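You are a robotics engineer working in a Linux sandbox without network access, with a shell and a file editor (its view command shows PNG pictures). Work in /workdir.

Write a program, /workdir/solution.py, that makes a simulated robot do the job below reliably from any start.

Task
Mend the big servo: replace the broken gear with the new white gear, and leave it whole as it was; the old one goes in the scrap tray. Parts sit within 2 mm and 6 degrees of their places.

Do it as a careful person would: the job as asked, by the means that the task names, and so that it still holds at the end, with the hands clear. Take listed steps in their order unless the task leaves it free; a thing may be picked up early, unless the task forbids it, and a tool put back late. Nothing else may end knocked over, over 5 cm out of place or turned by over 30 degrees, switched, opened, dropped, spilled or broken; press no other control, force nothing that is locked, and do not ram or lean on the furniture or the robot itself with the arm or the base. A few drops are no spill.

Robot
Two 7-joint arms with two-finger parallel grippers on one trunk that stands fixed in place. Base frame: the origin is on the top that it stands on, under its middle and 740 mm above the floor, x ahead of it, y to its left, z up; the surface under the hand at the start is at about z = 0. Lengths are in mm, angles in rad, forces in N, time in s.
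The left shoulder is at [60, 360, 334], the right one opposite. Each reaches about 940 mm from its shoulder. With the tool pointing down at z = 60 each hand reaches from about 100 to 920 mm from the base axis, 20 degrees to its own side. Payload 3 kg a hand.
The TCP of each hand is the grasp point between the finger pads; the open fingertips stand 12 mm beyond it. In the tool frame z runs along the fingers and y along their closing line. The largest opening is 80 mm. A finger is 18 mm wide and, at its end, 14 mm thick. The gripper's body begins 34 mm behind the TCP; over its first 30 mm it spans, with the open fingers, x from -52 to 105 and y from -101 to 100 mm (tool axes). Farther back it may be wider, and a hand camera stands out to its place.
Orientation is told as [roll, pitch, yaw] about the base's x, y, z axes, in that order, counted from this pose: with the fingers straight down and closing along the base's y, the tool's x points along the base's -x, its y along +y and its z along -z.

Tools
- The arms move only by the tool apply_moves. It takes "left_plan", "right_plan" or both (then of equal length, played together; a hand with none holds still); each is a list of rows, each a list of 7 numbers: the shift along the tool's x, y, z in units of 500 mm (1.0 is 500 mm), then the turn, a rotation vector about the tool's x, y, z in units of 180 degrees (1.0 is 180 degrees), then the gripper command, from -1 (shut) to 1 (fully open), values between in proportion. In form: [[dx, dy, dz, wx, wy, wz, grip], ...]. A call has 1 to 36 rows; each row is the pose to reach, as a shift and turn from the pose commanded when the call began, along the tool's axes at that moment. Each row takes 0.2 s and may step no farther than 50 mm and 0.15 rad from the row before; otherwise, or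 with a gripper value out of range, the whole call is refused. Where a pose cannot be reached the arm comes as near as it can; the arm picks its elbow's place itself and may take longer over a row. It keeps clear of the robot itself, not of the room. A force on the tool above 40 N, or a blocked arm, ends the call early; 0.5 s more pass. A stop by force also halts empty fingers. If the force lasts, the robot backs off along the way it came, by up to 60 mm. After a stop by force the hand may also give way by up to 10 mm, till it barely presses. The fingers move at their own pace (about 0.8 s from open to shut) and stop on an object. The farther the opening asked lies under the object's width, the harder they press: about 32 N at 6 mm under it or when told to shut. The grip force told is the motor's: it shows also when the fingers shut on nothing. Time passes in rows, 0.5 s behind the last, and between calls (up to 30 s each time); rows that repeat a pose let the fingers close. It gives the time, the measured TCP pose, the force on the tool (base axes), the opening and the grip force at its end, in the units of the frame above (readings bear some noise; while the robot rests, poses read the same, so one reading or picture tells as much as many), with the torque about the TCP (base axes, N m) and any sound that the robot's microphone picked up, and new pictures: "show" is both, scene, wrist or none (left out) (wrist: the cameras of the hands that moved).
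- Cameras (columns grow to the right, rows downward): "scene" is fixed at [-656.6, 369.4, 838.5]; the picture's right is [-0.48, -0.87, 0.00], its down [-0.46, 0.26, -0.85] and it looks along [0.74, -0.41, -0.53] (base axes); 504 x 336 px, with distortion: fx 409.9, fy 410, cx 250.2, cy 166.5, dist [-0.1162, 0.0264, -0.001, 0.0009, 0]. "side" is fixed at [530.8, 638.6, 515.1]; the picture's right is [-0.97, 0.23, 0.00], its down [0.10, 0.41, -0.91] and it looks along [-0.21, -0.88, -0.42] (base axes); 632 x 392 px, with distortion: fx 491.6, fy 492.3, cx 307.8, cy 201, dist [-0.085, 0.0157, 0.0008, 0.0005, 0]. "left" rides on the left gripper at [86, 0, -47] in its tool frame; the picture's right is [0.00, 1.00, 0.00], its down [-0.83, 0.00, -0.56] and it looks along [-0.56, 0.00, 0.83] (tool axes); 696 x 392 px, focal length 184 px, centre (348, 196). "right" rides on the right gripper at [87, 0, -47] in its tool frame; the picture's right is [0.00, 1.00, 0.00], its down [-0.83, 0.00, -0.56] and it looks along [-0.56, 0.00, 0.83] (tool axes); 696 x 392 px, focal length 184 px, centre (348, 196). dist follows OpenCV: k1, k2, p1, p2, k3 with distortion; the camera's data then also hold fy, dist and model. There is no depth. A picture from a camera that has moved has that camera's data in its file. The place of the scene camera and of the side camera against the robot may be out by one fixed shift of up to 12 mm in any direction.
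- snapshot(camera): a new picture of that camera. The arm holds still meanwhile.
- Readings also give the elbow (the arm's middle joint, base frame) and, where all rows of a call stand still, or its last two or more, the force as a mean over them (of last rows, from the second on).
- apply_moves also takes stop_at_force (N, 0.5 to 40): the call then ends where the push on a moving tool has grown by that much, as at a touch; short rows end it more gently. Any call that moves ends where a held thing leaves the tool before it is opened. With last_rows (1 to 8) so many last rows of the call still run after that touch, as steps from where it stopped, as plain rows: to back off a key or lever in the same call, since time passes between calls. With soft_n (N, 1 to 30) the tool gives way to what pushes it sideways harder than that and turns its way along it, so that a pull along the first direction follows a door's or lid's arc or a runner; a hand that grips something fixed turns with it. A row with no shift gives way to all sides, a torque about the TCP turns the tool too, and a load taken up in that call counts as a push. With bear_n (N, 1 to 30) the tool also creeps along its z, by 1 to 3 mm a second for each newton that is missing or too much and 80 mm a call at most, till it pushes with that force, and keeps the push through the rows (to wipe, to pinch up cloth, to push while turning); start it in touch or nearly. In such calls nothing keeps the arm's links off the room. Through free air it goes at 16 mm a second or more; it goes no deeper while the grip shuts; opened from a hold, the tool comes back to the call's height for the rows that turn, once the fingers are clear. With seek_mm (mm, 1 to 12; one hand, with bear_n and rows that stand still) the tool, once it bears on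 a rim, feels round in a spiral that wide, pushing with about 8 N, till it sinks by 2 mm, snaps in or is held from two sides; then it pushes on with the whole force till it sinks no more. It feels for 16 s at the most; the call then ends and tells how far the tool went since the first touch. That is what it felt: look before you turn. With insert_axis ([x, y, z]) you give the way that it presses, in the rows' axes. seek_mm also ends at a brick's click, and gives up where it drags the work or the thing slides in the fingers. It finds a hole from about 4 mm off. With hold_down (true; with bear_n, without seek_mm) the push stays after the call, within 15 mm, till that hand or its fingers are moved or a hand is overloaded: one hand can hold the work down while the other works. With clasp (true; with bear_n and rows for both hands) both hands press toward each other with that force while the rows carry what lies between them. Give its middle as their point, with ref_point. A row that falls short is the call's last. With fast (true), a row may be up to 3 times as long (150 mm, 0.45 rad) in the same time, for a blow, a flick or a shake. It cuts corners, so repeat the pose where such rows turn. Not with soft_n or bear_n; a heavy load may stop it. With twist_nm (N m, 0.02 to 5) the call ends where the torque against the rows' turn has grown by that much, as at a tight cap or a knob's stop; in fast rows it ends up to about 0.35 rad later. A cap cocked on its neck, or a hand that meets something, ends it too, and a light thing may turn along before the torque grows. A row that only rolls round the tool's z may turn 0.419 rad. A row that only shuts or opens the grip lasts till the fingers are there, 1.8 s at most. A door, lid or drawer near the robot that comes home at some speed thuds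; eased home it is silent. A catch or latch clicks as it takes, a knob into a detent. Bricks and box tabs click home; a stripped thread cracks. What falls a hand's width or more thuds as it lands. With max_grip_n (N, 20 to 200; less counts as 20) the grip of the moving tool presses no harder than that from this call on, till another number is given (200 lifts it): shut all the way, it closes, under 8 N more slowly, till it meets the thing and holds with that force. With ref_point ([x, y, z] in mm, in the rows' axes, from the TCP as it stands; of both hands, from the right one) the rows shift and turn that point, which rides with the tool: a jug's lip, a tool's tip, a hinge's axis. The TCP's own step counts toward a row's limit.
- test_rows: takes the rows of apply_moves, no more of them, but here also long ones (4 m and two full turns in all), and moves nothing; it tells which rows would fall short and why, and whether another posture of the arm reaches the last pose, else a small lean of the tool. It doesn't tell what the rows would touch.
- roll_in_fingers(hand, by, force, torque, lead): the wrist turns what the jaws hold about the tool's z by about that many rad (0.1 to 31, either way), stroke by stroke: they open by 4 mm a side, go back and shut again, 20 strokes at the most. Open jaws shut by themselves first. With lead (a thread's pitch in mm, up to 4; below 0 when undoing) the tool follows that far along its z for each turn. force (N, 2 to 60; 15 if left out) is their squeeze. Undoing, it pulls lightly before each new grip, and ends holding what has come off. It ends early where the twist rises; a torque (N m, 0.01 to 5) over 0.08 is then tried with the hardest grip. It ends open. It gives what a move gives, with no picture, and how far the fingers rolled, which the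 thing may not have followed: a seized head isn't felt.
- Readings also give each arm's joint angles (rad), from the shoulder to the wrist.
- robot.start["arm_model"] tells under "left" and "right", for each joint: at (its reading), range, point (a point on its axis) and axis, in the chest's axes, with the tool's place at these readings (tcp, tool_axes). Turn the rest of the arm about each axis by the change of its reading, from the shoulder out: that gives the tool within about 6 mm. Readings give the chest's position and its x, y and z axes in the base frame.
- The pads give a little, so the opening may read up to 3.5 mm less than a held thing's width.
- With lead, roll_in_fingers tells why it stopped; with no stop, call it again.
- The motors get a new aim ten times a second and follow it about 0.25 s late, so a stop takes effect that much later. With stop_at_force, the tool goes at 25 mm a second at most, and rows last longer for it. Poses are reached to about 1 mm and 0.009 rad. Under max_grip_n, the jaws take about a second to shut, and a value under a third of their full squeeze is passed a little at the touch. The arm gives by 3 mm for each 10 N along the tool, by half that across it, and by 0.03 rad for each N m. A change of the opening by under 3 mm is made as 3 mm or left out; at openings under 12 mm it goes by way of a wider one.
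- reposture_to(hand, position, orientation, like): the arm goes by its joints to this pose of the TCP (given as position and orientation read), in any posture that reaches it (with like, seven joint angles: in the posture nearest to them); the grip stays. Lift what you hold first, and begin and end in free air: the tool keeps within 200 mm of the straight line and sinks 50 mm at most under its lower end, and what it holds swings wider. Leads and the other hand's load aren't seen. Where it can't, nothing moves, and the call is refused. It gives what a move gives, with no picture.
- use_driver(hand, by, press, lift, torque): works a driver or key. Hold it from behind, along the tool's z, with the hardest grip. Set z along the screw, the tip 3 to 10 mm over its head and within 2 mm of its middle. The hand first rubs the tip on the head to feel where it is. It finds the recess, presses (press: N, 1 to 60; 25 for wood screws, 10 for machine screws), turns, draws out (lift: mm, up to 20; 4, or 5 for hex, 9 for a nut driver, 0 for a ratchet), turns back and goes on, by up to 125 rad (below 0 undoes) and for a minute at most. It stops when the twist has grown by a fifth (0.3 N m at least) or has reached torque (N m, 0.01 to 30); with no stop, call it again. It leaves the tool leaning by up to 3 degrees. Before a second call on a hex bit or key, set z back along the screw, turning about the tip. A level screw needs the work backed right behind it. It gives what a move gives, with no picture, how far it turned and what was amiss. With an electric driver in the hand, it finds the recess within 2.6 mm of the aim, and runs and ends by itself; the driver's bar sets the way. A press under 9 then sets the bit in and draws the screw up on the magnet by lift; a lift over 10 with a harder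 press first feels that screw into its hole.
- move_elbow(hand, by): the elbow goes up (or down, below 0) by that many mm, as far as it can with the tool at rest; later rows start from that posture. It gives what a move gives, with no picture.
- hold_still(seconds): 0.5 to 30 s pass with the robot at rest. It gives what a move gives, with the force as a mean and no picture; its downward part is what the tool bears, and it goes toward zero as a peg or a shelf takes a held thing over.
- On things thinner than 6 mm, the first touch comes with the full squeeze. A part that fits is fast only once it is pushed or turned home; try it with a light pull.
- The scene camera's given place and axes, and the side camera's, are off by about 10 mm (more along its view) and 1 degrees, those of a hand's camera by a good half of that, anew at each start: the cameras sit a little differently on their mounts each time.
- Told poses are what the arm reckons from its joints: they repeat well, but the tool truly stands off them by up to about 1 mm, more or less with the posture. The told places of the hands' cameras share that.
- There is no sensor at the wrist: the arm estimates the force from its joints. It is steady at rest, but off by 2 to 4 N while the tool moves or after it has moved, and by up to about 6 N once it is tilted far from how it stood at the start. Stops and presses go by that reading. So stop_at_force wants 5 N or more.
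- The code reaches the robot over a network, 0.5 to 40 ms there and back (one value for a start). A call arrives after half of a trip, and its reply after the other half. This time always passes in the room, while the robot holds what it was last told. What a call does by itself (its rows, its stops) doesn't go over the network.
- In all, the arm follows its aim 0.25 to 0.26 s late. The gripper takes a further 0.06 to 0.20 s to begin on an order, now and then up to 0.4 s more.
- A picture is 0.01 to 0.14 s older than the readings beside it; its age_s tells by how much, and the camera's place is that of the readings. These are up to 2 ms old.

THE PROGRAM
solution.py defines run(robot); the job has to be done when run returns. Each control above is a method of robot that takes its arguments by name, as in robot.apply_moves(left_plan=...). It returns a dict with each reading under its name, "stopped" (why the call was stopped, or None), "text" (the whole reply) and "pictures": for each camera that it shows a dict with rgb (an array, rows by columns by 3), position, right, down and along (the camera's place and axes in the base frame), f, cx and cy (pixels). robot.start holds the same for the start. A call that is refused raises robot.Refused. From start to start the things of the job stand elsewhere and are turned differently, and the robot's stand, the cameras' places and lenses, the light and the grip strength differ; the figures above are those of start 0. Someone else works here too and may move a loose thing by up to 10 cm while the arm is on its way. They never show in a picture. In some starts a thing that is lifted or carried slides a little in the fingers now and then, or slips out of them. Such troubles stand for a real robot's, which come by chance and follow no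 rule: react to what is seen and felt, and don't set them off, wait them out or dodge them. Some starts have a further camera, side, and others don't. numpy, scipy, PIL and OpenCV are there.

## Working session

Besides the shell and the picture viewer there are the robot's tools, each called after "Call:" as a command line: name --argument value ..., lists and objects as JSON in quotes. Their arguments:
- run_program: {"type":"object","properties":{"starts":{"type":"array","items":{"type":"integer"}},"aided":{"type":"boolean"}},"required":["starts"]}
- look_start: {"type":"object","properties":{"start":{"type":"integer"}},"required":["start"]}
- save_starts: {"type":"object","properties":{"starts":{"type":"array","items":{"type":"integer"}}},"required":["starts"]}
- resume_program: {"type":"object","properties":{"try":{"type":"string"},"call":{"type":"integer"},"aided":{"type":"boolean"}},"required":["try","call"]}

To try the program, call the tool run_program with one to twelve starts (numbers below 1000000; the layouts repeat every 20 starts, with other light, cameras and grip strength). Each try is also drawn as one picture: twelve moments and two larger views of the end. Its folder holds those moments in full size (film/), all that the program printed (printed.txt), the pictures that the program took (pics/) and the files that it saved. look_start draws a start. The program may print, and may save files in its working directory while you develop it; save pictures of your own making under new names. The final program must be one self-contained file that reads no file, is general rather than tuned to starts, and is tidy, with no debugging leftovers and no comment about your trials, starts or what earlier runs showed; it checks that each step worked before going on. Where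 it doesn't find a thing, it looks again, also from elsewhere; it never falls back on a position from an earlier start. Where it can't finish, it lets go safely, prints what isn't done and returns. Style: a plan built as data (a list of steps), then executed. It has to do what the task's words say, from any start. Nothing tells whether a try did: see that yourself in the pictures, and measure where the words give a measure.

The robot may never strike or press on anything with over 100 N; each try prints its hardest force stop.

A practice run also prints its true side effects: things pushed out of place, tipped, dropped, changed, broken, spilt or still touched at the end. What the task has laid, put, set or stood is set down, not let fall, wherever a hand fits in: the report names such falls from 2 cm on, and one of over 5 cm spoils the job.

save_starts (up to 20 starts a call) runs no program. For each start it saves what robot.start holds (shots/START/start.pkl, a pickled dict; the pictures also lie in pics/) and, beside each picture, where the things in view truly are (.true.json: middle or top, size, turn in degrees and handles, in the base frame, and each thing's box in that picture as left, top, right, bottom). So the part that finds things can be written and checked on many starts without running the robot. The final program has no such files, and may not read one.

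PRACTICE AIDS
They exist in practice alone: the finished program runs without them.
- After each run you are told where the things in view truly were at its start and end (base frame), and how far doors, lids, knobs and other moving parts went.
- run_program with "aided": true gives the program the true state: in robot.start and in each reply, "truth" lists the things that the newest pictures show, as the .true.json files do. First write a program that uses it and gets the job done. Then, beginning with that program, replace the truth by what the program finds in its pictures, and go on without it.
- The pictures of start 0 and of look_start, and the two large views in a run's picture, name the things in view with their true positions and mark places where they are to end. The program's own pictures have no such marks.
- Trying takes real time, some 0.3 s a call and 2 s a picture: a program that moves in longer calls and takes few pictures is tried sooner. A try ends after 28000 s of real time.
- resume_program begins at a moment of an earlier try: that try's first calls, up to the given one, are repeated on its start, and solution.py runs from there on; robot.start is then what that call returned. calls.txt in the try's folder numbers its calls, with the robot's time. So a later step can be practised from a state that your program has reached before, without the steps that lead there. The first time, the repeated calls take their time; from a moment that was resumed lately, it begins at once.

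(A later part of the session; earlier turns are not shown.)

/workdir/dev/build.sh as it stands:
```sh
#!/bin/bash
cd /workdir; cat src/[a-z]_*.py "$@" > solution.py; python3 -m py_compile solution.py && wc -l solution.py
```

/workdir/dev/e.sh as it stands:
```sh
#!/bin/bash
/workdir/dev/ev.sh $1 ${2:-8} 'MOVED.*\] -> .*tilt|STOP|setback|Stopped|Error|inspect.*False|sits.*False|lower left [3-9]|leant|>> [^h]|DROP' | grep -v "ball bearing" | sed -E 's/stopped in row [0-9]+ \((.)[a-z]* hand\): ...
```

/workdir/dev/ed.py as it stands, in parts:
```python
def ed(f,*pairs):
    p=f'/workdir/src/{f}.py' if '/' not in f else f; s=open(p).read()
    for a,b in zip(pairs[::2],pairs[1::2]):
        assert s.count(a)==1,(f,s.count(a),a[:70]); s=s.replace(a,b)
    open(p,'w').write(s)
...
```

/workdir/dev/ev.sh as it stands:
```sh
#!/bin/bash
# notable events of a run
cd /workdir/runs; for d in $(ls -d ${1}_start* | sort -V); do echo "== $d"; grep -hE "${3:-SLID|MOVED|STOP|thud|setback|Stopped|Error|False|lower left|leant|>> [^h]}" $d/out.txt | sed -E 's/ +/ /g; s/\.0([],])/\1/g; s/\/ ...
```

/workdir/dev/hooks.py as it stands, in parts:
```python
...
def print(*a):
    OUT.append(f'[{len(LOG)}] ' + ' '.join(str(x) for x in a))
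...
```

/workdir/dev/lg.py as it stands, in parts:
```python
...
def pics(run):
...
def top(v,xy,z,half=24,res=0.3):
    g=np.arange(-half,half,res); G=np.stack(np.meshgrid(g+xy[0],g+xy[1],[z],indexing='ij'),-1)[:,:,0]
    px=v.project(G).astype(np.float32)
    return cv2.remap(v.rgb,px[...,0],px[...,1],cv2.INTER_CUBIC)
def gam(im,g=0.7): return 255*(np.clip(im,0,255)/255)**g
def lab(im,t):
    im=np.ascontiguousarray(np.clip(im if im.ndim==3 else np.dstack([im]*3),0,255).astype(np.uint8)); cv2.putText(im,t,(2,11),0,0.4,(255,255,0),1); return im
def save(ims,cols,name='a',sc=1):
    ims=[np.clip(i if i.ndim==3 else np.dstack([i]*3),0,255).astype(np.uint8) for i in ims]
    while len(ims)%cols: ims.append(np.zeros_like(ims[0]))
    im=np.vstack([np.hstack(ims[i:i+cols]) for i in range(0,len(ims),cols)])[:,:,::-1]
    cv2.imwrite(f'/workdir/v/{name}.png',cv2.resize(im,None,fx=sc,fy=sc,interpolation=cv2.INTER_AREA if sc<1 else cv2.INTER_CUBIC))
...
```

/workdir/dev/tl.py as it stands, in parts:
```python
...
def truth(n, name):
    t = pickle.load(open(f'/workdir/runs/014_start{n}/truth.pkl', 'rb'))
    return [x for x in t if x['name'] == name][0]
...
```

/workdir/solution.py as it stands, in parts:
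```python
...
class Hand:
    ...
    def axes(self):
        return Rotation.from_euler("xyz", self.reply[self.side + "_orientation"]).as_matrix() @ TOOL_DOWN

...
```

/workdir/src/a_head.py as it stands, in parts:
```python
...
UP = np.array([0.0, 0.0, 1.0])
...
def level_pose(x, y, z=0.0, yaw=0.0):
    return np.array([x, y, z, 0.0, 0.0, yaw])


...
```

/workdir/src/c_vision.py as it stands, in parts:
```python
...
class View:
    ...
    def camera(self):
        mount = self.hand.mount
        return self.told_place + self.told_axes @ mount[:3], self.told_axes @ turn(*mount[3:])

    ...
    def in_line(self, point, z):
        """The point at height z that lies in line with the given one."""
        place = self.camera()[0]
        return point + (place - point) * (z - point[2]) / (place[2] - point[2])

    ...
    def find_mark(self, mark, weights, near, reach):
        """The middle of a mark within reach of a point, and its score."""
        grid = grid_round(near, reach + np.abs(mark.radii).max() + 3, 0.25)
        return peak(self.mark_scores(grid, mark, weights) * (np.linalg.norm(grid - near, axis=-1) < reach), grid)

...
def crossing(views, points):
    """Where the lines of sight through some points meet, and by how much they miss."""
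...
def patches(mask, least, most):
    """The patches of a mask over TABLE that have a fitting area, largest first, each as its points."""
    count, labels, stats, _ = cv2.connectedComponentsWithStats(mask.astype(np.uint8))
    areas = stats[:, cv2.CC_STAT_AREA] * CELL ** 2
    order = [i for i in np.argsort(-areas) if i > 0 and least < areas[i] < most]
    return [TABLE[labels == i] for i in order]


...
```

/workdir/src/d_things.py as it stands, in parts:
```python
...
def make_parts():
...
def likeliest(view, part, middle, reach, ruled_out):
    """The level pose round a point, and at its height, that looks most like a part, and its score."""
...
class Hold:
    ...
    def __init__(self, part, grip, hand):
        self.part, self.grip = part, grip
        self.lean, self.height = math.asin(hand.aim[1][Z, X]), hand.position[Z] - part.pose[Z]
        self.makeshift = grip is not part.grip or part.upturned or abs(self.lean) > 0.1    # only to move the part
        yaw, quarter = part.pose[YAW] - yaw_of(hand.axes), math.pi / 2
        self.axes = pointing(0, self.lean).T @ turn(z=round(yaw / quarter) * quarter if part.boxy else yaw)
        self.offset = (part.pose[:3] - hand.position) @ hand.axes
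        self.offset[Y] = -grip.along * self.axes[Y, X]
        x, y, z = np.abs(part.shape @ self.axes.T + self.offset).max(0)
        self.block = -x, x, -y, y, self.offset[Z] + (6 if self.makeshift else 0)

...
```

```bash
cd /workdir && cat > /tmp/e.py <<'E'
exec(open('dev/ed.py').read())
ed('src/c_vision.py', "count, labels, stats, _ = cv2.connectedComponentsWithStats", "_, labels, stats, _ = cv2.connectedComponentsWithStats")
ed('src/d_things.py', "x, y, z = np.abs(part.shape @ self.axes.T + self.offset).max(0)", "x, y, _ = np.abs(part.shape @ self.axes.T + self.offset).max(0)")
E
cat dev/ed.py; python3 /tmp/e.py; dev/build.sh; diff -r src old/src_034; tail -5 solution.py
```

```text
def ed(f,*pairs):
    p=f'/workdir/src/{f}.py' if '/' not in f else f; s=open(p).read()
    for a,b in zip(pairs[::2],pairs[1::2]):
        assert s.count(a)==1,(f,s.count(a),a[:70]); s=s.replace(a,b)
    open(p,'w').write(s)
def cut(f,a,b,new):
    p=f'/workdir/src/{f}.py'; s=open(p).read(); i=s.index(a); j=s.index(b,i) if b else len(s)
    open(p,'w').write(s[:i]+new+s[j:])
1321 solution.py
diff -r src/c_vision.py old/src_034/c_vision.py
183c183
<     _, labels, stats, _ = cv2.connectedComponentsWithStats(mask.astype(np.uint8))
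---
>     count, labels, stats, _ = cv2.connectedComponentsWithStats(mask.astype(np.uint8))
diff -r src/d_things.py old/src_034/d_things.py
164c164
<         x, y, _ = np.abs(part.shape @ self.axes.T + self.offset).max(0)
---
>         x, y, z = np.abs(part.shape @ self.axes.T + self.offset).max(0)
            for last_step in (job.recover, job.unload, job.rest):
                    last_step()
            return
    print("The servo is mended.")
```

Call:
run_program --starts '[302,303,304,305,306,307,308,309,310,311,312,313]' --aided false

```text
start 302: the program ran to its end; ended at 607 s after 625 calls; force stops 0; side effects: none; picture: runs/036_start302/film.png
truly, at the start (base frame, mm): white gear middle [196.0, 133.0, 16.0], turned -105.0 degrees; gear cover middle [203.0, 0.0, 63.0], turned -90.0 degrees; servo disc middle [203.0, -17.0, 84.0], turned -90.0 degrees; scrap tray top [296.0, 29.0, 4.0], turned -60.0 degrees; servo leaflet middle [520.0, -20.0, 133.0], turned -75.0 degrees; number six rib middle [437.0, 433.0, 18.0], turned -180.0 degrees; number three rib middle [404.0, 426.0, 18.0], turned 180.0 degrees; number eight rib middle [371.0, 437.0, 18.0], turned -180.0 degrees; number one rib middle [338.0, 421.0, 18.0], turned 180.0 degrees; scrap tray middle [296.0, 29.0, 10.0], turned -60.0 degrees
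truly, at the end (base frame, mm): white gear middle [203.0, -17.0, 58.0], turned -104.0 degrees; gear cover middle [203.0, 0.0, 63.0], turned -90.0 degrees; servo disc middle [203.0, -17.0, 84.0], turned -90.0 degrees; broken gear middle [304.0, 33.0, 9.0], turned 29.0 degrees; scrap tray top [296.0, 29.0, 4.0], turned -61.0 degrees
setback: the white gear slipped from the fingers
setback: the right hand was stopped on its way
The servo is mended.

start 303: the program ran to its end; ended at 566 s after 573 calls; force stops 0; side effects: none; picture: runs/036_start303/film.png
truly, at the start (base frame, mm): white gear middle [258.0, 193.0, 11.0], turned -97.0 degrees; gear cover middle [253.0, 50.0, 63.0], turned -90.0 degrees; servo disc middle [253.0, 33.0, 84.0], turned -90.0 degrees; scrap tray top [229.0, -176.0, 4.0], turned -102.0 degrees; servo leaflet middle [535.0, 104.0, 133.0], turned -81.0 degrees; number six rib middle [487.0, 483.0, 18.0], turned -180.0 degrees; number three rib middle [454.0, 476.0, 18.0], turned 180.0 degrees; scrap tray middle [229.0, -176.0, 10.0], turned -102.0 degrees
truly, at the end (base frame, mm): white gear middle [253.0, 33.0, 58.0], turned -157.0 degrees; gear cover middle [253.0, 50.0, 63.0], turned -90.0 degrees; servo disc middle [253.0, 33.0, 84.0], turned -90.0 degrees; broken gear middle [230.0, -177.0, 9.0], turned 167.0 degrees; scrap tray top [229.0, -176.0, 4.0], turned -102.0 degrees
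The servo is mended.

start 304: the program ran to its end; ended at 649 s after 664 calls; force stops 0; side effects: none; picture: runs/036_start304/film.png
truly, at the start (base frame, mm): white gear middle [265.0, 225.0, 11.0], turned -60.0 degrees; gear cover middle [253.0, 50.0, 63.0], turned -90.0 degrees; servo disc middle [253.0, 33.0, 84.0], turned -90.0 degrees; scrap tray top [313.0, -121.0, 4.0], turned -91.0 degrees; servo leaflet middle [544.0, 106.0, 133.0], turned -105.0 degrees; number six rib middle [487.0, 483.0, 18.0], turned -180.0 degrees; number three rib middle [454.0, 476.0, 18.0], turned 180.0 degrees; number eight rib middle [421.0, 487.0, 18.0], turned -180.0 degrees; number one rib middle [388.0, 471.0, 18.0], turned 180.0 degrees
truly, at the end (base frame, mm): white gear middle [253.0, 33.0, 58.0], turned 0.0 degrees; gear cover middle [253.0, 50.0, 63.0], turned -90.0 degrees; servo disc middle [253.0, 33.0, 84.0], turned -90.0 degrees; broken gear middle [314.0, -122.0, 9.0], turned 180.0 degrees; scrap tray top [313.0, -121.0, 4.0], turned -91.0 degrees
setback: the output gear slipped from the fingers
The servo is mended.

start 305: the program ran to its end; ended at 549 s after 561 calls; force stops 0; side effects: none; picture: runs/036_start305/film.png
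truly, at the start (base frame, mm): white gear middle [228.0, 162.0, 11.0], turned -97.0 degrees; gear cover middle [253.0, 0.0, 63.0], turned -90.0 degrees; servo disc middle [253.0, -17.0, 84.0], turned -90.0 degrees; scrap tray top [173.0, -209.0, 4.0], turned -80.0 degrees; servo leaflet middle [531.0, -56.0, 133.0], turned -104.0 degrees
truly, at the end (base frame, mm): white gear middle [253.0, -17.0, 58.0], turned -97.0 degrees; gear cover middle [253.0, 0.0, 63.0], turned -90.0 degrees; servo disc middle [253.0, -17.0, 84.0], turned -91.0 degrees; broken gear middle [180.0, -208.0, 9.0], turned -169.0 degrees; scrap tray top [173.0, -209.0, 4.0], turned -80.0 degrees; number six rib middle [487.0, 433.0, 18.0], turned -180.0 degrees
The servo is mended.

start 306: the program ran to its end; ended at 635 s after 677 calls; force stops 0; side effects: none; picture: runs/036_start306/film.png
truly, at the start (base frame, mm): white gear middle [257.0, 199.0, 11.0], turned -99.0 degrees; gear cover middle [253.0, 50.0, 63.0], turned -90.0 degrees; servo disc middle [253.0, 33.0, 84.0], turned -90.0 degrees; scrap tray top [273.0, -93.0, 4.0], turned -106.0 degrees; servo leaflet middle [518.0, -78.0, 133.0], turned -71.0 degrees; number three rib middle [454.0, 476.0, 18.0], turned 180.0 degrees; number six rib middle [487.0, 483.0, 18.0], turned -180.0 degrees; number one rib middle [388.0, 471.0, 18.0], turned 180.0 degrees; number eight rib middle [421.0, 487.0, 18.0], turned -180.0 degrees; number five rib middle [355.0, 480.0, 18.0], turned -180.0 degrees; number nine rib middle [322.0, 489.0, 18.0], turned -180.0 degrees; number two rib middle [289.0, 474.0, 18.0], turned -180.0 degrees; number seven rib middle [256.0, 485.0, 18.0], turned -180.0 degrees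; number four rib middle [223.0, 478.0, 18.0], turned -180.0 degrees
truly, at the end (base frame, mm): white gear middle [253.0, 33.0, 58.0], turned -32.0 degrees; gear cover middle [253.0, 50.0, 63.0], turned -90.0 degrees; servo disc middle [253.0, 33.0, 84.0], turned -90.0 degrees; broken gear middle [274.0, -93.0, 9.0], turned -47.0 degrees; scrap tray top [273.0, -93.0, 4.0], turned -106.0 degrees
setback: the disc does not sit in its place
setback: the disc does not sit in its place
The servo is mended.

start 307: the program ran to its end; ended at 659 s after 675 calls; force stops 0; side effects: none; picture: runs/036_start307/film.png
truly, at the start (base frame, mm): white gear middle [232.0, 224.0, 15.0], turned -97.0 degrees; gear cover middle [253.0, 50.0, 63.0], turned -90.0 degrees; servo disc middle [253.0, 33.0, 84.0], turned -90.0 degrees; scrap tray top [289.0, -88.0, 4.0], turned 107.0 degrees; servo leaflet middle [527.0, -9.0, 133.0], turned -87.0 degrees; number six rib middle [487.0, 483.0, 18.0], turned -180.0 degrees; number three rib middle [454.0, 476.0, 18.0], turned 180.0 degrees; number eight rib middle [421.0, 487.0, 18.0], turned -180.0 degrees; number one rib middle [388.0, 471.0, 18.0], turned 180.0 degrees
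truly, at the end (base frame, mm): black gear middle [253.0, 52.0, 53.0], turned -90.0 degrees; white gear middle [253.0, 33.0, 58.0], turned -96.0 degrees; brass gear middle [523.0, -252.0, 5.0], turned -82.0 degrees; output gear middle [360.0, -180.0, 12.0], turned -147.0 degrees; ball bearing middle [360.0, -180.0, 8.0], turned -147.0 degrees; gear cover middle [400.0, -320.0, 15.0], turned -90.0 degrees; servo disc middle [140.0, 140.0, 5.0], turned -61.0 degrees; broken gear middle [281.0, -91.0, 9.0], turned 2.0 degrees; scrap tray top [289.0, -88.0, 4.0], turned 107.0 degrees
setback: the fingers missed the brass gear
Stopped: the brass gear is not to be seen lying flat anywhere. Not done: put the brass gear back; put the output gear back; put the cover back; put the disc back; see that the broken gear is still in the tray; clear the hands

start 308: the program ran to its end; ended at 566 s after 598 calls; force stops 0; side effects: none; picture: runs/036_start308/film.png
truly, at the start (base frame, mm): white gear middle [217.0, 238.0, 15.0], turned -92.0 degrees; gear cover middle [253.0, 50.0, 63.0], turned -90.0 degrees; servo disc middle [253.0, 33.0, 84.0], turned -90.0 degrees; scrap tray top [268.0, -113.0, 4.0], turned -163.0 degrees; servo leaflet middle [556.0, -49.0, 133.0], turned -87.0 degrees; number six rib middle [487.0, 483.0, 18.0], turned -180.0 degrees; number three rib middle [454.0, 476.0, 18.0], turned 180.0 degrees; scrap tray middle [268.0, -113.0, 10.0], turned -163.0 degrees; number eight rib middle [421.0, 487.0, 18.0], turned -180.0 degrees; number one rib middle [388.0, 471.0, 18.0], turned 180.0 degrees
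truly, at the end (base frame, mm): white gear middle [253.0, 33.0, 58.0], turned -90.0 degrees; gear cover middle [253.0, 50.0, 63.0], turned -90.0 degrees; servo disc middle [253.0, 33.0, 84.0], turned -90.0 degrees; broken gear middle [271.0, -121.0, 9.0], turned -73.0 degrees; scrap tray top [268.0, -113.0, 4.0], turned -163.0 degrees
The servo is mended.

start 309: the program ran to its end; ended at 660 s after 632 calls; force stops 0; side effects: none; picture: runs/036_start309/film.png
truly, at the start (base frame, mm): white gear middle [255.0, 143.0, 15.0], turned -65.0 degrees; gear cover middle [203.0, 0.0, 63.0], turned -90.0 degrees; servo disc middle [203.0, -17.0, 84.0], turned -90.0 degrees; scrap tray top [148.0, -212.0, 4.0], turned -78.0 degrees; servo leaflet middle [460.0, -32.0, 133.0], turned -96.0 degrees
truly, at the end (base frame, mm): white gear middle [203.0, -17.0, 58.0], turned -65.0 degrees; gear cover middle [203.0, 0.0, 63.0], turned -90.0 degrees; servo disc middle [203.0, -17.0, 84.0], turned -90.0 degrees; scrap tray top [148.0, -212.0, 4.0], turned -78.0 degrees
setback: the right hand was stopped on its way
The servo is mended.

start 310: the program ran to its end; ended at 549 s after 549 calls; force stops 0; side effects: none; picture: runs/036_start310/film.png
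truly, at the start (base frame, mm): white gear middle [182.0, 217.0, 11.0], turned -105.0 degrees; gear cover middle [203.0, 50.0, 63.0], turned -90.0 degrees; servo disc middle [203.0, 33.0, 84.0], turned -90.0 degrees; scrap tray top [310.0, -43.0, 4.0], turned -68.0 degrees; servo leaflet middle [507.0, -69.0, 133.0], turned -96.0 degrees; number six rib middle [437.0, 483.0, 18.0], turned -180.0 degrees; number three rib middle [404.0, 476.0, 18.0], turned -180.0 degrees; scrap tray middle [310.0, -43.0, 10.0], turned -68.0 degrees; number eight rib middle [371.0, 487.0, 18.0], turned -180.0 degrees; number one rib middle [338.0, 472.0, 18.0], turned -180.0 degrees; number five rib middle [305.0, 481.0, 18.0], turned -180.0 degrees
truly, at the end (base frame, mm): white gear middle [203.0, 33.0, 58.0], turned -105.0 degrees; gear cover middle [203.0, 50.0, 63.0], turned -90.0 degrees; servo disc middle [203.0, 33.0, 84.0], turned -90.0 degrees; broken gear middle [319.0, -40.0, 9.0], turned -158.0 degrees; scrap tray top [310.0, -43.0, 4.0], turned -68.0 degrees
The servo is mended.

start 311: the program ran to its end; ended at 521 s after 547 calls; force stops 0; side effects: none; picture: runs/036_start311/film.png
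truly, at the start (base frame, mm): white gear middle [254.0, 210.0, 11.0], turned -113.0 degrees; gear cover middle [253.0, 50.0, 63.0], turned -90.0 degrees; servo disc middle [253.0, 33.0, 84.0], turned -90.0 degrees; scrap tray top [318.0, -134.0, 4.0], turned -78.0 degrees; servo leaflet middle [519.0, -68.0, 133.0], turned -101.0 degrees; number six rib middle [487.0, 483.0, 18.0], turned -180.0 degrees; number three rib middle [454.0, 476.0, 18.0], turned -180.0 degrees; number eight rib middle [421.0, 487.0, 18.0], turned -180.0 degrees; number one rib middle [388.0, 472.0, 18.0], turned -180.0 degrees; scrap tray middle [318.0, -134.0, 10.0], turned -78.0 degrees; number five rib middle [355.0, 481.0, 18.0], turned -180.0 degrees
truly, at the end (base frame, mm): white gear middle [253.0, 33.0, 58.0], turned -106.0 degrees; gear cover middle [253.0, 50.0, 63.0], turned -90.0 degrees; servo disc middle [253.0, 33.0, 84.0], turned -90.0 degrees; broken gear middle [318.0, -135.0, 9.0], turned -168.0 degrees; scrap tray top [318.0, -134.0, 4.0], turned -78.0 degrees
The servo is mended.

start 312: the program ran to its end; ended at 290 s after 324 calls; force stops 0; side effects: none; picture: runs/036_start312/film.png
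truly, at the start (base frame, mm): white gear middle [304.0, 239.0, 15.0], turned -84.0 degrees; gear cover middle [253.0, 50.0, 63.0], turned -90.0 degrees; servo disc middle [253.0, 33.0, 84.0], turned -90.0 degrees; scrap tray top [337.0, -43.0, 4.0], turned -151.0 degrees; servo leaflet middle [537.0, 100.0, 133.0], turned -95.0 degrees; number six rib middle [487.0, 483.0, 18.0], turned -180.0 degrees; number three rib middle [454.0, 476.0, 18.0], turned 180.0 degrees; number eight rib middle [421.0, 487.0, 18.0], turned -180.0 degrees; number one rib middle [388.0, 471.0, 18.0], turned 180.0 degrees; number five rib middle [355.0, 480.0, 18.0], turned -180.0 degrees; number nine rib middle [322.0, 489.0, 18.0], turned -180.0 degrees; number two rib middle [289.0, 474.0, 18.0], turned -180.0 degrees; scrap tray middle [337.0, -43.0, 10.0], turned -151.0 degrees
truly, at the end (base frame, mm): white gear middle [304.0, 239.0, 15.0], turned -84.0 degrees; gear cover middle [253.0, 50.0, 63.0], turned -90.0 degrees; servo disc middle [253.0, 33.0, 84.0], turned -90.0 degrees; scrap tray top [337.0, -43.0, 4.0], turned -151.0 degrees
Stopped: the white gear is not to be seen lying flat anywhere. Not done: find the white gear; take the disc off; take the cover off; take the output gear off; take the brass gear off; put the broken gear in the tray; put the white gear on; put the brass gear back; put the output gear back; put the cover back; put the disc back; see that the broken gear is still in the tray; clear the hands

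start 313: the program ran to its end; ended at 614 s after 632 calls; force stops 0; side effects: none; picture: runs/036_start313/film.png
truly, at the start (base frame, mm): white gear middle [233.0, 222.0, 15.0], turned -77.0 degrees; gear cover middle [253.0, 50.0, 63.0], turned -90.0 degrees; servo disc middle [253.0, 33.0, 84.0], turned -90.0 degrees; scrap tray top [188.0, -119.0, 4.0], turned -80.0 degrees; servo leaflet middle [534.0, 105.0, 133.0], turned -105.0 degrees; number three rib middle [454.0, 476.0, 18.0], turned 180.0 degrees; number six rib middle [487.0, 483.0, 18.0], turned -180.0 degrees; number eight rib middle [421.0, 487.0, 18.0], turned -180.0 degrees; number one rib middle [388.0, 471.0, 18.0], turned 180.0 degrees; number five rib middle [355.0, 480.0, 18.0], turned -180.0 degrees; number nine rib middle [322.0, 489.0, 18.0], turned -180.0 degrees; number two rib middle [289.0, 474.0, 18.0], turned -180.0 degrees
truly, at the end (base frame, mm): white gear middle [253.0, 33.0, 58.0], turned -96.0 degrees; gear cover middle [253.0, 50.0, 63.0], turned -90.0 degrees; servo disc middle [253.0, 33.0, 84.0], turned -91.0 degrees; broken gear middle [189.0, -120.0, 9.0], turned -169.0 degrees; scrap tray top [188.0, -119.0, 4.0], turned -80.0 degrees
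setback: the fingers missed the white gear
The servo is mended.
```

```bash
cd /workdir && cp -r src old/src_036 && ls runs/036_start312 runs/036_start312/pics | head -30; ls runs/036_start307/pics | wc -l; cat dev/state.py | head -40; cat dev/lg.py
```

```text
runs/036_start312:
calls.txt
film
film.png
pics
printed.txt
solution.py

runs/036_start312/pics:
000_left.json
000_left.png
000_right.json
000_right.png
000_scene.json
000_scene.png
000_side.json
000_side.png
008_right.json
008_right.png
011_right.json
011_right.png
019_right.json
019_right.png
023_right.json
023_right.png
027_right.json
027_right.png
032_right.json
032_right.png
036_right.json
176
import pickle,time,glob,sys
exec(open('/workdir/dev/lg.py').read()); exec(open('/workdir/src/e_job.py').read())
def state(run,i):
    L=pickle.load(open(f'/workdir/runs/{run}/log.pkl','rb'))
    class Rb:
        start=pickle.load(open(f"/workdir/shots/{int(run.split('start')[1])%20}/start.pkl",'rb')); Refused=KeyError
        def test_rows(s,**k): return {'text':'every row is in reach'}
    j=Job(Rb()); V=[]
    for v in pics(run):
        V.append(v)
        if len(V)==4: break
    e=L[i-1]
    for v in V: v.hand=j.hand
    j.hand.mount=e['mount'] if e['side']=='right' else L[45]['mount']
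    j.place_leaflet(V); j.servo=e['homes']['cover']*[1,1,0,1,1,1]; j.fixed['servo']=placed(CASE,j.servo); j.working_yaw=j.hand.across(j.servo)
    j.mat,j.bare=find_mat(V),bare_reach(V); j.fixed['mat']=placed(MAT,j.mat); j.find_tray(V)
    for k,p in j.parts.items(): p.home,p.pose=e['homes'][k],e['poses'][k]; p.seated=p.pose is not None and p.pose[2]>40
    for h in j.hands.values(): h.reply=e; h.aim=h.position,h.axes
    j.V=V; return j
import pickle,time,glob,sys
for f in sorted(glob.glob('/workdir/src/[a-d]_*.py')): exec(open(f).read())
NAMES = {'disc': 'servo disc', 'cover': 'gear cover'}
class H: pass
def pics(run):
    L=pickle.load(open(f'/workdir/runs/{run}/log.pkl','rb'))
    for i,e in enumerate(L):
        for k,p in e['pictures'].items():
            h=H(); h.mount=e['mount'] if i>40 else L[45]['mount']
            v=View({**p,'rgb':cv2.imdecode(p['rgb'],-1)},h)
            v.e=e; v.i=i+1; v.run=run; v.stack='/'.join(e['stack']); s=e['side']
            v.tcp=np.array(e[s+'_position']); v.R=Rotation.from_euler('xyz', e[s+'_orientation']).as_matrix() @ TOOL_DOWN
            v.truth={t['name']:t for t in e.get('truth') or [] if 'centre' in t}
            yield v
def top(v,xy,z,half=24,res=0.3):
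    g=np.arange(-half,half,res); G=np.stack(np.meshgrid(g+xy[0],g+xy[1],[z],indexing='ij'),-1)[:,:,0]
    px=v.project(G).astype(np.float32)
    return cv2.remap(v.rgb,px[...,0],px[...,1],cv2.INTER_CUBIC)
def gam(im,g=0.7): return 255*(np.clip(im,0,255)/255)**g
def lab(im,t):
    im=np.ascontiguousarray(np.clip(im if im.ndim==3 else np.dstack([im]*3),0,255).astype(np.uint8)); cv2.putText(im,t,(2,11),0,0.4,(255,255,0),1); return im
def save(ims,cols,name='a',sc=1):
    ims=[np.clip(i if i.ndim==3 else np.dstack([i]*3),0,255).astype(np.uint8) for i in ims]
    while len(ims)%cols: ims.append(np.zeros_like(ims[0]))
    im=np.vstack([np.hstack(ims[i:i+cols]) for i in range(0,len(ims),cols)])[:,:,::-1]
    cv2.imwrite(f'/workdir/v/{name}.png',cv2.resize(im,None,fx=sc,fy=sc,interpolation=cv2.INTER_AREA if sc<1 else cv2.INTER_CUBIC))
def target(v):
    P=v.e['poses']; c=v.camera()[0][:2] if 'look_down' in v.stack else v.tcp[:2]
    return min((k for k in P if P[k] is not None and P[k][2]<30),key=lambda k:np.linalg.norm(P[k][:2]-c))
RUNS=['016_start0']+[f'017_start{n}' for n in (1,2,4,5,6)]
def plot(D,names,w=1300,h=230,lim=330):
    im=np.full((h,w,3),255,np.uint8); D=np.array(D,float); cols=[(255,0,0),(0,0,0),(0,160,0),(0,0,255),(255,0,255),(0,190,190),(200,140,0)]
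    for g in range(-300,301,100): cv2.line(im,(0,int(h/2-g*h/2/lim)),(w,int(h/2-g*h/2/lim)),(200,200,200) if g else (120,120,120),1)
    for k in range(D.shape[1]):
        cv2.polylines(im,[np.c_[np.linspace(0,w,len(D)),h/2-D[:,k]*h/2/lim].astype(np.int32)],False,cols[k],1,cv2.LINE_AA); cv2.putText(im,names[k],(5+90*k,12),0,0.45,cols[k],1)
    return im
```

View /workdir/runs/036_start307/film.png

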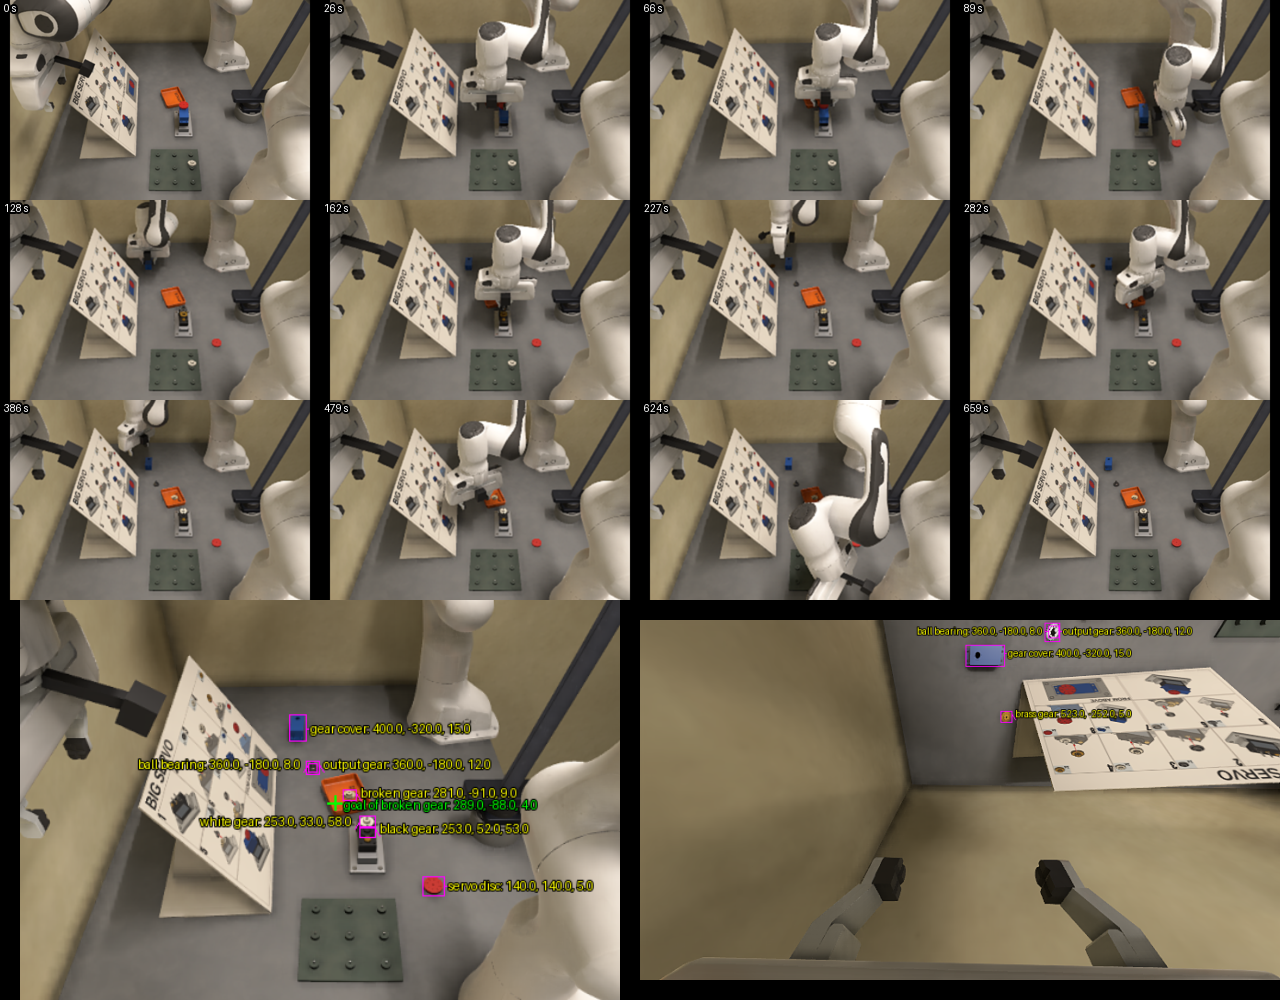

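View /workdir/runs/036_start309/film.png

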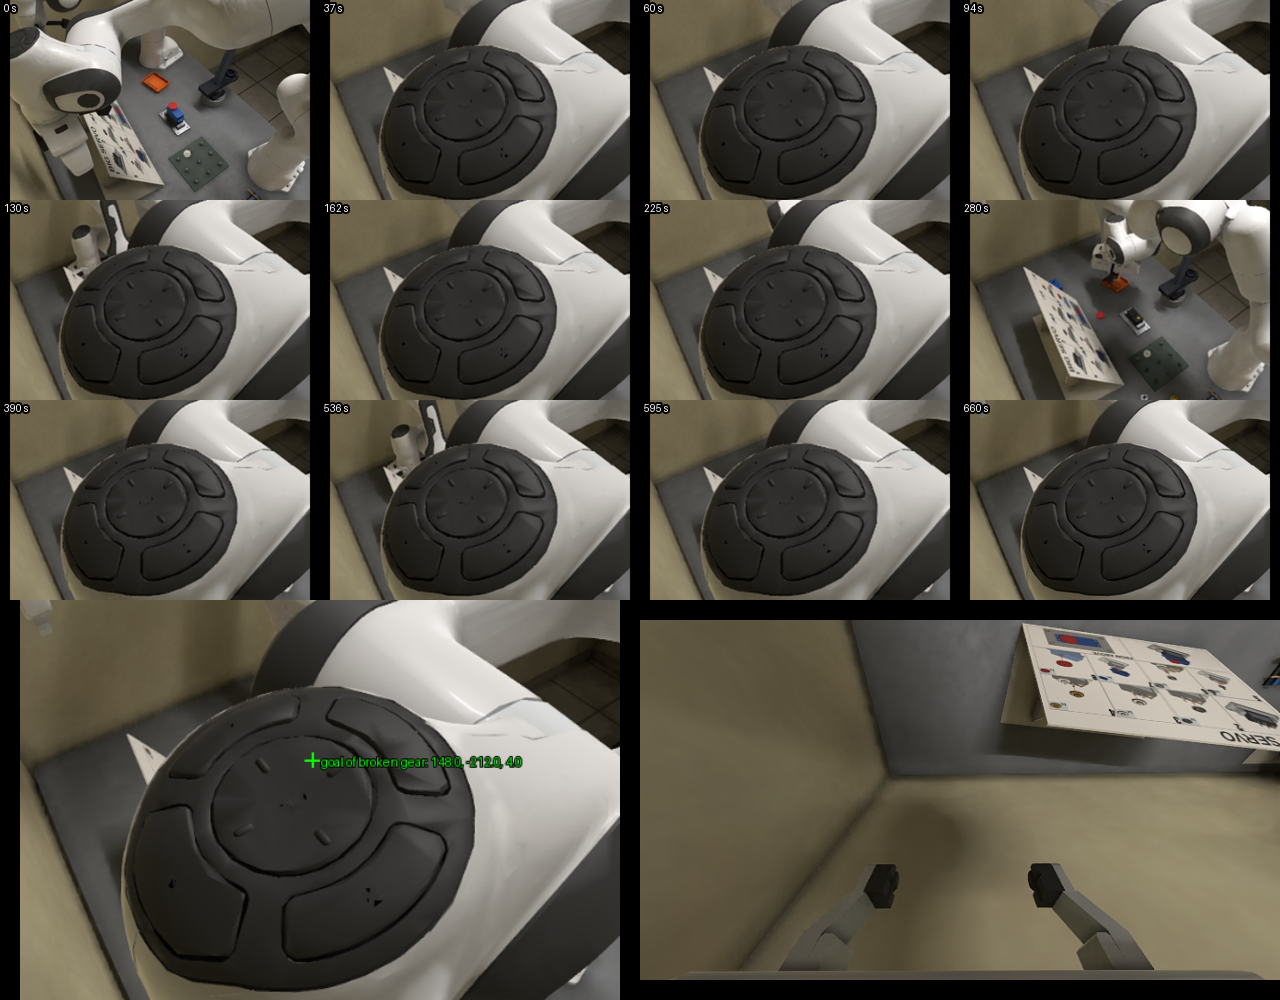

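```bash
cd /workdir && dev/build.sh dev/hooks.py
```

```text
1420 solution.py
```

Call:
run_program --starts '[307,312,309,302,306]' --aided true

```text
start 307: the program ran to its end; ended at 632 s after 627 calls; force stops 0; side effects: none; picture: runs/037_start307/film.png
truly, at the start (base frame, mm): white gear middle [232.0, 224.0, 15.0], turned -97.0 degrees; gear cover middle [253.0, 50.0, 63.0], turned -90.0 degrees; servo disc middle [253.0, 33.0, 84.0], turned -90.0 degrees; scrap tray top [289.0, -88.0, 4.0], turned 107.0 degrees; servo leaflet middle [527.0, -9.0, 133.0], turned -87.0 degrees; number six rib middle [487.0, 483.0, 18.0], turned -180.0 degrees; number three rib middle [454.0, 476.0, 18.0], turned 180.0 degrees; number eight rib middle [421.0, 487.0, 18.0], turned -180.0 degrees; number one rib middle [388.0, 471.0, 18.0], turned 180.0 degrees
truly, at the end (base frame, mm): white gear middle [253.0, 33.0, 58.0], turned -97.0 degrees; gear cover middle [253.0, 50.0, 63.0], turned -90.0 degrees; servo disc middle [253.0, 33.0, 84.0], turned -91.0 degrees; broken gear middle [289.0, -88.0, 9.0], turned -118.0 degrees; scrap tray top [289.0, -88.0, 4.0], turned 107.0 degrees
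calls 496 cpu 10 setbacks 0 | [496] The servo is mended.

start 312: the program ran to its end; ended at 290 s after 324 calls; force stops 0; side effects: none; picture: runs/037_start312/film.png
truly, at the start (base frame, mm): white gear middle [304.0, 239.0, 15.0], turned -84.0 degrees; gear cover middle [253.0, 50.0, 63.0], turned -90.0 degrees; servo disc middle [253.0, 33.0, 84.0], turned -90.0 degrees; scrap tray top [337.0, -43.0, 4.0], turned -151.0 degrees; servo leaflet middle [537.0, 100.0, 133.0], turned -95.0 degrees; number six rib middle [487.0, 483.0, 18.0], turned -180.0 degrees; number three rib middle [454.0, 476.0, 18.0], turned 180.0 degrees; number eight rib middle [421.0, 487.0, 18.0], turned -180.0 degrees; number one rib middle [388.0, 471.0, 18.0], turned 180.0 degrees; number five rib middle [355.0, 480.0, 18.0], turned -180.0 degrees; number nine rib middle [322.0, 489.0, 18.0], turned -180.0 degrees; number two rib middle [289.0, 474.0, 18.0], turned -180.0 degrees; scrap tray middle [337.0, -43.0, 10.0], turned -151.0 degrees
truly, at the end (base frame, mm): white gear middle [304.0, 239.0, 15.0], turned -84.0 degrees; gear cover middle [253.0, 50.0, 63.0], turned -90.0 degrees; servo disc middle [253.0, 33.0, 84.0], turned -90.0 degrees; scrap tray top [337.0, -43.0, 4.0], turned -151.0 degrees
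calls 180 cpu 35 setbacks 0 | ; take the disc off; take the cover off; take the output gear off; take the brass gear off; put the broken gear in the tray; put the white gear on; put the brass gear back; put the output gear back; put the cover back; put the disc back; see that the broken gear is still in the tray; clear the hands

start 309: the program ran to its end; ended at 660 s after 626 calls; force stops 0; side effects: none; picture: runs/037_start309/film.png
truly, at the start (base frame, mm): white gear middle [255.0, 143.0, 15.0], turned -65.0 degrees; gear cover middle [203.0, 0.0, 63.0], turned -90.0 degrees; servo disc middle [203.0, -17.0, 84.0], turned -90.0 degrees; scrap tray top [148.0, -212.0, 4.0], turned -78.0 degrees; servo leaflet middle [460.0, -32.0, 133.0], turned -96.0 degrees
truly, at the end (base frame, mm): white gear middle [203.0, -17.0, 58.0], turned -65.0 degrees; gear cover middle [203.0, 0.0, 63.0], turned -90.0 degrees; servo disc middle [203.0, -17.0, 84.0], turned -94.0 degrees; scrap tray top [148.0, -212.0, 4.0], turned -78.0 degrees
calls 499 cpu 11 setbacks 0 | [499] The servo is mended.

start 302: the program ran to its end; ended at 633 s after 660 calls; force stops 0; side effects: none; picture: runs/037_start302/film.png
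truly, at the start (base frame, mm): white gear middle [196.0, 133.0, 16.0], turned -105.0 degrees; gear cover middle [203.0, 0.0, 63.0], turned -90.0 degrees; servo disc middle [203.0, -17.0, 84.0], turned -90.0 degrees; scrap tray top [296.0, 29.0, 4.0], turned -60.0 degrees; servo leaflet middle [520.0, -20.0, 133.0], turned -75.0 degrees; number six rib middle [437.0, 433.0, 18.0], turned -180.0 degrees; number three rib middle [404.0, 426.0, 18.0], turned 180.0 degrees; number eight rib middle [371.0, 437.0, 18.0], turned -180.0 degrees; number one rib middle [338.0, 421.0, 18.0], turned 180.0 degrees; scrap tray middle [296.0, 29.0, 10.0], turned -60.0 degrees
truly, at the end (base frame, mm): white gear middle [203.0, -17.0, 58.0], turned -105.0 degrees; gear cover middle [203.0, 0.0, 63.0], turned -90.0 degrees; servo disc middle [203.0, -17.0, 84.0], turned -90.0 degrees; broken gear middle [304.0, 33.0, 9.0], turned 2.0 degrees; scrap tray top [296.0, 29.0, 4.0], turned -61.0 degrees
calls 528 cpu 9 setbacks 1 | [528] The servo is mended.

start 306: the program ran to its end; ended at 527 s after 546 calls; force stops 0; side effects: none; picture: runs/037_start306/film.png
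truly, at the start (base frame, mm): white gear middle [257.0, 199.0, 11.0], turned -99.0 degrees; gear cover middle [253.0, 50.0, 63.0], turned -90.0 degrees; servo disc middle [253.0, 33.0, 84.0], turned -90.0 degrees; scrap tray top [273.0, -93.0, 4.0], turned -106.0 degrees; servo leaflet middle [518.0, -78.0, 133.0], turned -71.0 degrees; number three rib middle [454.0, 476.0, 18.0], turned 180.0 degrees; number six rib middle [487.0, 483.0, 18.0], turned -180.0 degrees; number one rib middle [388.0, 471.0, 18.0], turned 180.0 degrees; number eight rib middle [421.0, 487.0, 18.0], turned -180.0 degrees; number five rib middle [355.0, 480.0, 18.0], turned -180.0 degrees; number nine rib middle [322.0, 489.0, 18.0], turned -180.0 degrees; number two rib middle [289.0, 474.0, 18.0], turned -180.0 degrees; number seven rib middle [256.0, 485.0, 18.0], turned -180.0 degrees; number four rib middle [223.0, 478.0, 18.0], turned -180.0 degrees
truly, at the end (base frame, mm): white gear middle [253.0, 33.0, 58.0], turned -30.0 degrees; gear cover middle [253.0, 50.0, 63.0], turned -90.0 degrees; servo disc middle [253.0, 33.0, 84.0], turned -90.0 degrees; broken gear middle [273.0, -92.0, 9.0], turned -46.0 degrees; scrap tray top [273.0, -93.0, 4.0], turned -106.0 degrees
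calls 434 cpu 9 setbacks 0 | [434] The servo is mended.
```

```bash
cd /workdir && cut -c1-200 runs/037_start312/out.txt | head -40; dev/e.sh 037; grep -n "let go\|sits disc\|took disc\|SLID\|inspect disc\|inspect broken" runs/037_start309/out.txt | tail -12
cat > dev/q20.py <<'E'
exec(open('/workdir/dev/lg.py').read())
run=sys.argv[1]; part=make_parts()['white gear']; ims=[]
for v in pics(run):
    if 'locate' not in v.stack: continue
    t=v.truth.get('white gear')
    if not t: continue
    c=np.array(t['centre'],float)
    part.pose=level_pose(*c[:2])
    sc=[likeliest(v,part,np.r_[c[:2],z],30,[])[0] for z in (0,8)]
    ims.append(lab(gam(top(v,c,c[2],24,0.25)),'%d %s %.2f %.2f'%(v.i,'I' if 'inspect' in v.stack else 'S',*sc)))
    print(v.i,v.stack[-30:],(v.camera()[0]-c).round(),np.round(sc,2))
    if len(ims)==18: break
save(ims,6)
E
python3 dev/q20.py 037_start312
```

```text
[0] survey
[33]   mount [ 8.185e+00 -1.125e+00  5.245e+00  1.000e-03  7.000e-03 -3.000e-03] (252.6 33.2 0.0 | 0 0 90.1) (252.6 33.2 79.0 | 0 0 90.0)
[33]   tray True 4 (335.9 -43.1 0.0 | 0 0 28.7)
[33] find_new white gear
[39]   inspect white gear False guess (303.2 240.6 8.0 | 0 0 90.1) true (304 239 5 | 24 -84)
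[64]   inspect white gear False guess (259.2 458.9 0.0 | 0 0 90.1) true (304 239 5 | 24 -84)
[64]       test 16 (row 7: the arm would meet the other arm
[64]       test 27 (row 27: the arm would meet the robot's body
[64]       test 17 (row 7: the arm would meet the robot's body
[64]       test 17 (row 7: the arm would meet the robot's body
[79]   inspect white gear False guess (212.5 66.2 24.0 | 0 0 90.1) true (304 239 5 | 24 -84)
[79]       test 4 (row 3: the arm would meet the other arm
[79]       test 10 (row 9: the arm would meet the other arm
[79]       test 4 (row 3: the arm would meet the other arm
[79]       test 12 (row 11: the arm would meet the other arm
[85]   inspect white gear False guess (230.2 100.2 0.0 | 0 0 90.1) true (304 239 5 | 24 -84)
[91]   inspect white gear False guess (265.6 10.7 48.0 | 0 0 90.1) true (304 239 5 | 24 -84)
[93]       test 9 (row 9: the arm would meet the other arm
[93]       test 18 (row 18: the arm would meet the other arm
[111]   inspect white gear False guess (247.4 72.9 0.0 | 0 0 90.1) true (304 239 5 | 24 -84)
[117]   inspect white gear False guess (241.1 59.2 80.0 | 0 0 90.1) true (304 239 5 | 24 -84)
[142]   inspect white gear False guess (56.5 -276.8 8.0 | 0 0 90.1) true (304 239 5 | 24 -84)
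[177] Stopped: the white gear is not to be seen lying flat anywhere. Not done: find the white gear; take the disc off; take the cover off; take the output gear off; take the brass gear off; put the br
== 037_start302
[472] sits disc False true (203 -17 79 | 0 -73)
[472] setback: the disc does not sit in its place
[475] sits disc False true (203 -17 79 | 0 -73)
== 037_start312
[39] inspect white gear False guess (303.2 240.6 8.0 | 0 0 90.1) true (304 239 5 | 24 -84)
[64] inspect white gear False guess (259.2 458.9 0.0 | 0 0 90.1) true (304 239 5 | 24 -84)
[79] inspect white gear False guess (212.5 66.2 24.0 | 0 0 90.1) true (304 239 5 | 24 -84)
[85] inspect white gear False guess (230.2 100.2 0.0 | 0 0 90.1) true (304 239 5 | 24 -84)
[91] inspect white gear False guess (265.6 10.7 48.0 | 0 0 90.1) true (304 239 5 | 24 -84)
[111] inspect white gear False guess (247.4 72.9 0.0 | 0 0 90.1) true (304 239 5 | 24 -84)
[117] inspect white gear False guess (241.1 59.2 80.0 | 0 0 90.1) true (304 239 5 | 24 -84)
[142] inspect white gear False guess (56.5 -276.8 8.0 | 0 0 90.1) true (304 239 5 | 24 -84)
29:[209]   let go (149.5 -212.7 4.2 | 0 0 42.6)
31:[221]   inspect broken gear True (150.2 -212.2 4.1 | 0 0 42.6) true (150 -213 4 | 0 -136)
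35:[256]   let go (100.0 160.0 3.6 | 0 0 147.7)
40:[305]   let go (203.4 -16.6 53.0 | 0 0 90.3)
48:[343]   let go (203.3 2.4 57.5 | 0 0 90.3)
54:[379]   let go (203.4 -16.6 62.0 | 0 0 90.3)
61:[444]   let go (203.4 -16.6 48.0 | 0 0 90.3)
65:[451]   inspect disc True (300.0 -99.5 0.1 | 0 0 -2.1) true (300 -100 0 | 0 178)
66:[465]   took disc right w 32.9 [ 0.2  0.  14. ]
68:[486]   let go (203.4 -16.6 79.0 | 0 0 89.9)
70:[489]   sits disc True true (203 -17 79 | 0 -94)
73:[497]   inspect broken gear True (150.2 -212.4 4.5 | 0 0 42.6) true (150 -213 4 | 0 -136)
35 find_new/locate/look_down/look [-26. -27. 130.] [0.95 0.97]
37 /locate/inspect/look_down/look [ 11. -14.  93.] [0.81 1.  ]
39 /locate/inspect/look_down/look [-30. -14.  94.] [0.94 0.95]
41 find_new/locate/look_down/look [-144.    9.  130.] [0.77 0.72]
43 find_new/locate/look_down/look [ -26. -126.  130.] [0.79 0.8 ]
45 find_new/locate/look_down/look [ 74. -27. 131.] [0.73 0.83]
47 find_new/locate/look_down/look [  0.  79. 131.] [0.42 0.44]
56 find_new/locate/look_down/look [-125. -127.  131.] [0.64 0.65]
58 find_new/locate/look_down/look [  75. -127.  130.] [0.79 0.83]
61 find_new/locate/look_down/look [-131.  109.  130.] [0.47 0.47]
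64 find_new/locate/look_down/look [110.  92. 130.] [0.78 0.86]
72 find_new/locate/look_down/look [-226.   14.  130.] [0.51 0.4 ]
75 find_new/locate/look_down/look [ -26. -226.  131.] [0.7  0.67]
77 /locate/inspect/look_down/look [ -79. -188.  110.] [0.55 0.61]
79 /locate/inspect/look_down/look [-121. -188.  110.] [0.47 0.49]
81 find_new/locate/look_down/look [-244. -108.  130.] [0.55 0.58]
83 /locate/inspect/look_down/look [ -61. -155.   85.] [0.52 0.57]
85 /locate/inspect/look_down/look [-104. -154.   86.] [0.41 0.45]
```

View /workdir/v/a.png

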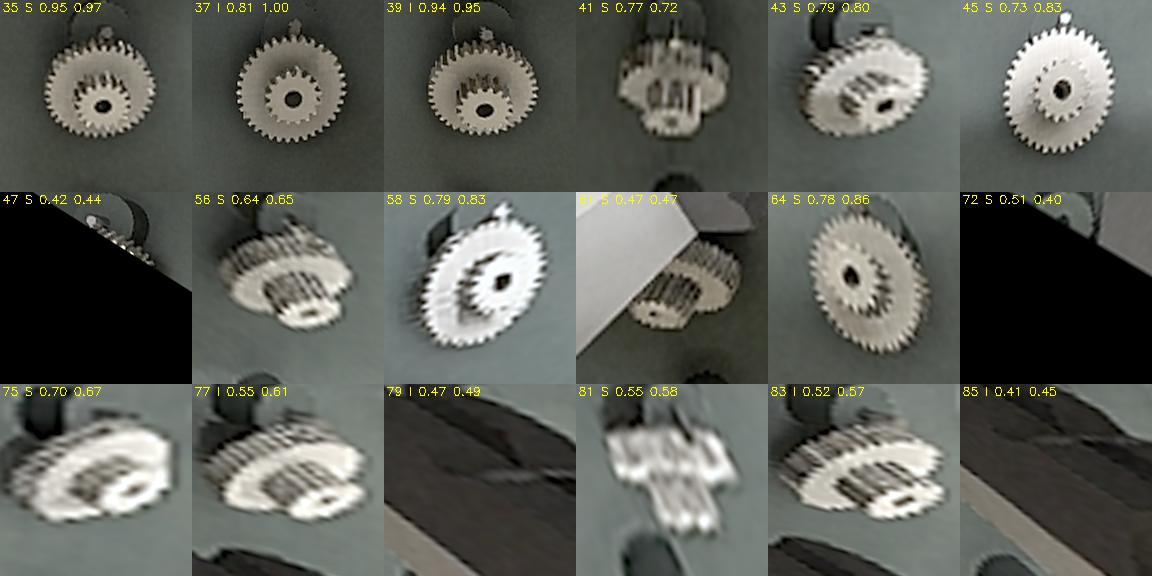

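```bash
cd /workdir && cat > dev/q21.py <<'E'
exec(open('/workdir/dev/lg.py').read())
part=make_parts()['white gear']
V={v.i:v for v in pics('037_start312')}
views=[V[37],V[39]]; guess=level_pose(303.2,240.6,8)
for r2 in (4.5,6,7.5):
    near, reach = [guess[:3] + 3*UP]*2, 10.
    for mark in part.marks:
        found = [view.find_mark(mark, part.weights, view.in_line(point, guess[Z] + mark.height), reach) for view, point in zip(views, near)]
        print([ (np.linalg.norm(p-v.in_line(n,guess[Z]+mark.height)).round(1), round(s,2)) for (p,s),v,n in zip(found,views,near)])
        near, reach = [point for point, _ in found], r2
        print(crossing(views, near))
E
python3 dev/q21.py; ls runs | grep -c .; ls runs/*/log.pkl | wc -l; df -h /workdir | tail -1; nproc
```

```text
[(np.float64(1.5), np.float64(0.95)), (np.float64(0.5), np.float64(0.84))]
(array([302.14316218, 239.71402979,  14.21031594]), 0.12278978177434477)
[(np.float64(2.4), np.float64(1.07)), (np.float64(3.6), np.float64(0.83))]
(array([303.6048364 , 239.04201491,   7.62512064]), 3.343138913684892)
[(np.float64(1.5), np.float64(0.95)), (np.float64(0.5), np.float64(0.84))]
(array([302.14316218, 239.71402979,  14.21031594]), 0.12278978177434477)
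[(np.float64(2.4), np.float64(1.07)), (np.float64(5.5), np.float64(1.05))]
(array([305.37443646, 239.22800501,  20.96757563]), 0.09122866841896045)
[(np.float64(1.5), np.float64(0.95)), (np.float64(0.5), np.float64(0.84))]
(array([302.14316218, 239.71402979,  14.21031594]), 0.12278978177434477)
[(np.float64(2.4), np.float64(1.07)), (np.float64(5.5), np.float64(1.05))]
(array([305.37811693, 239.22427411,  20.99949271]), 0.08954437352529912)
171
133
/dev/vda        252G  7.4G   74G  10% /
2
```

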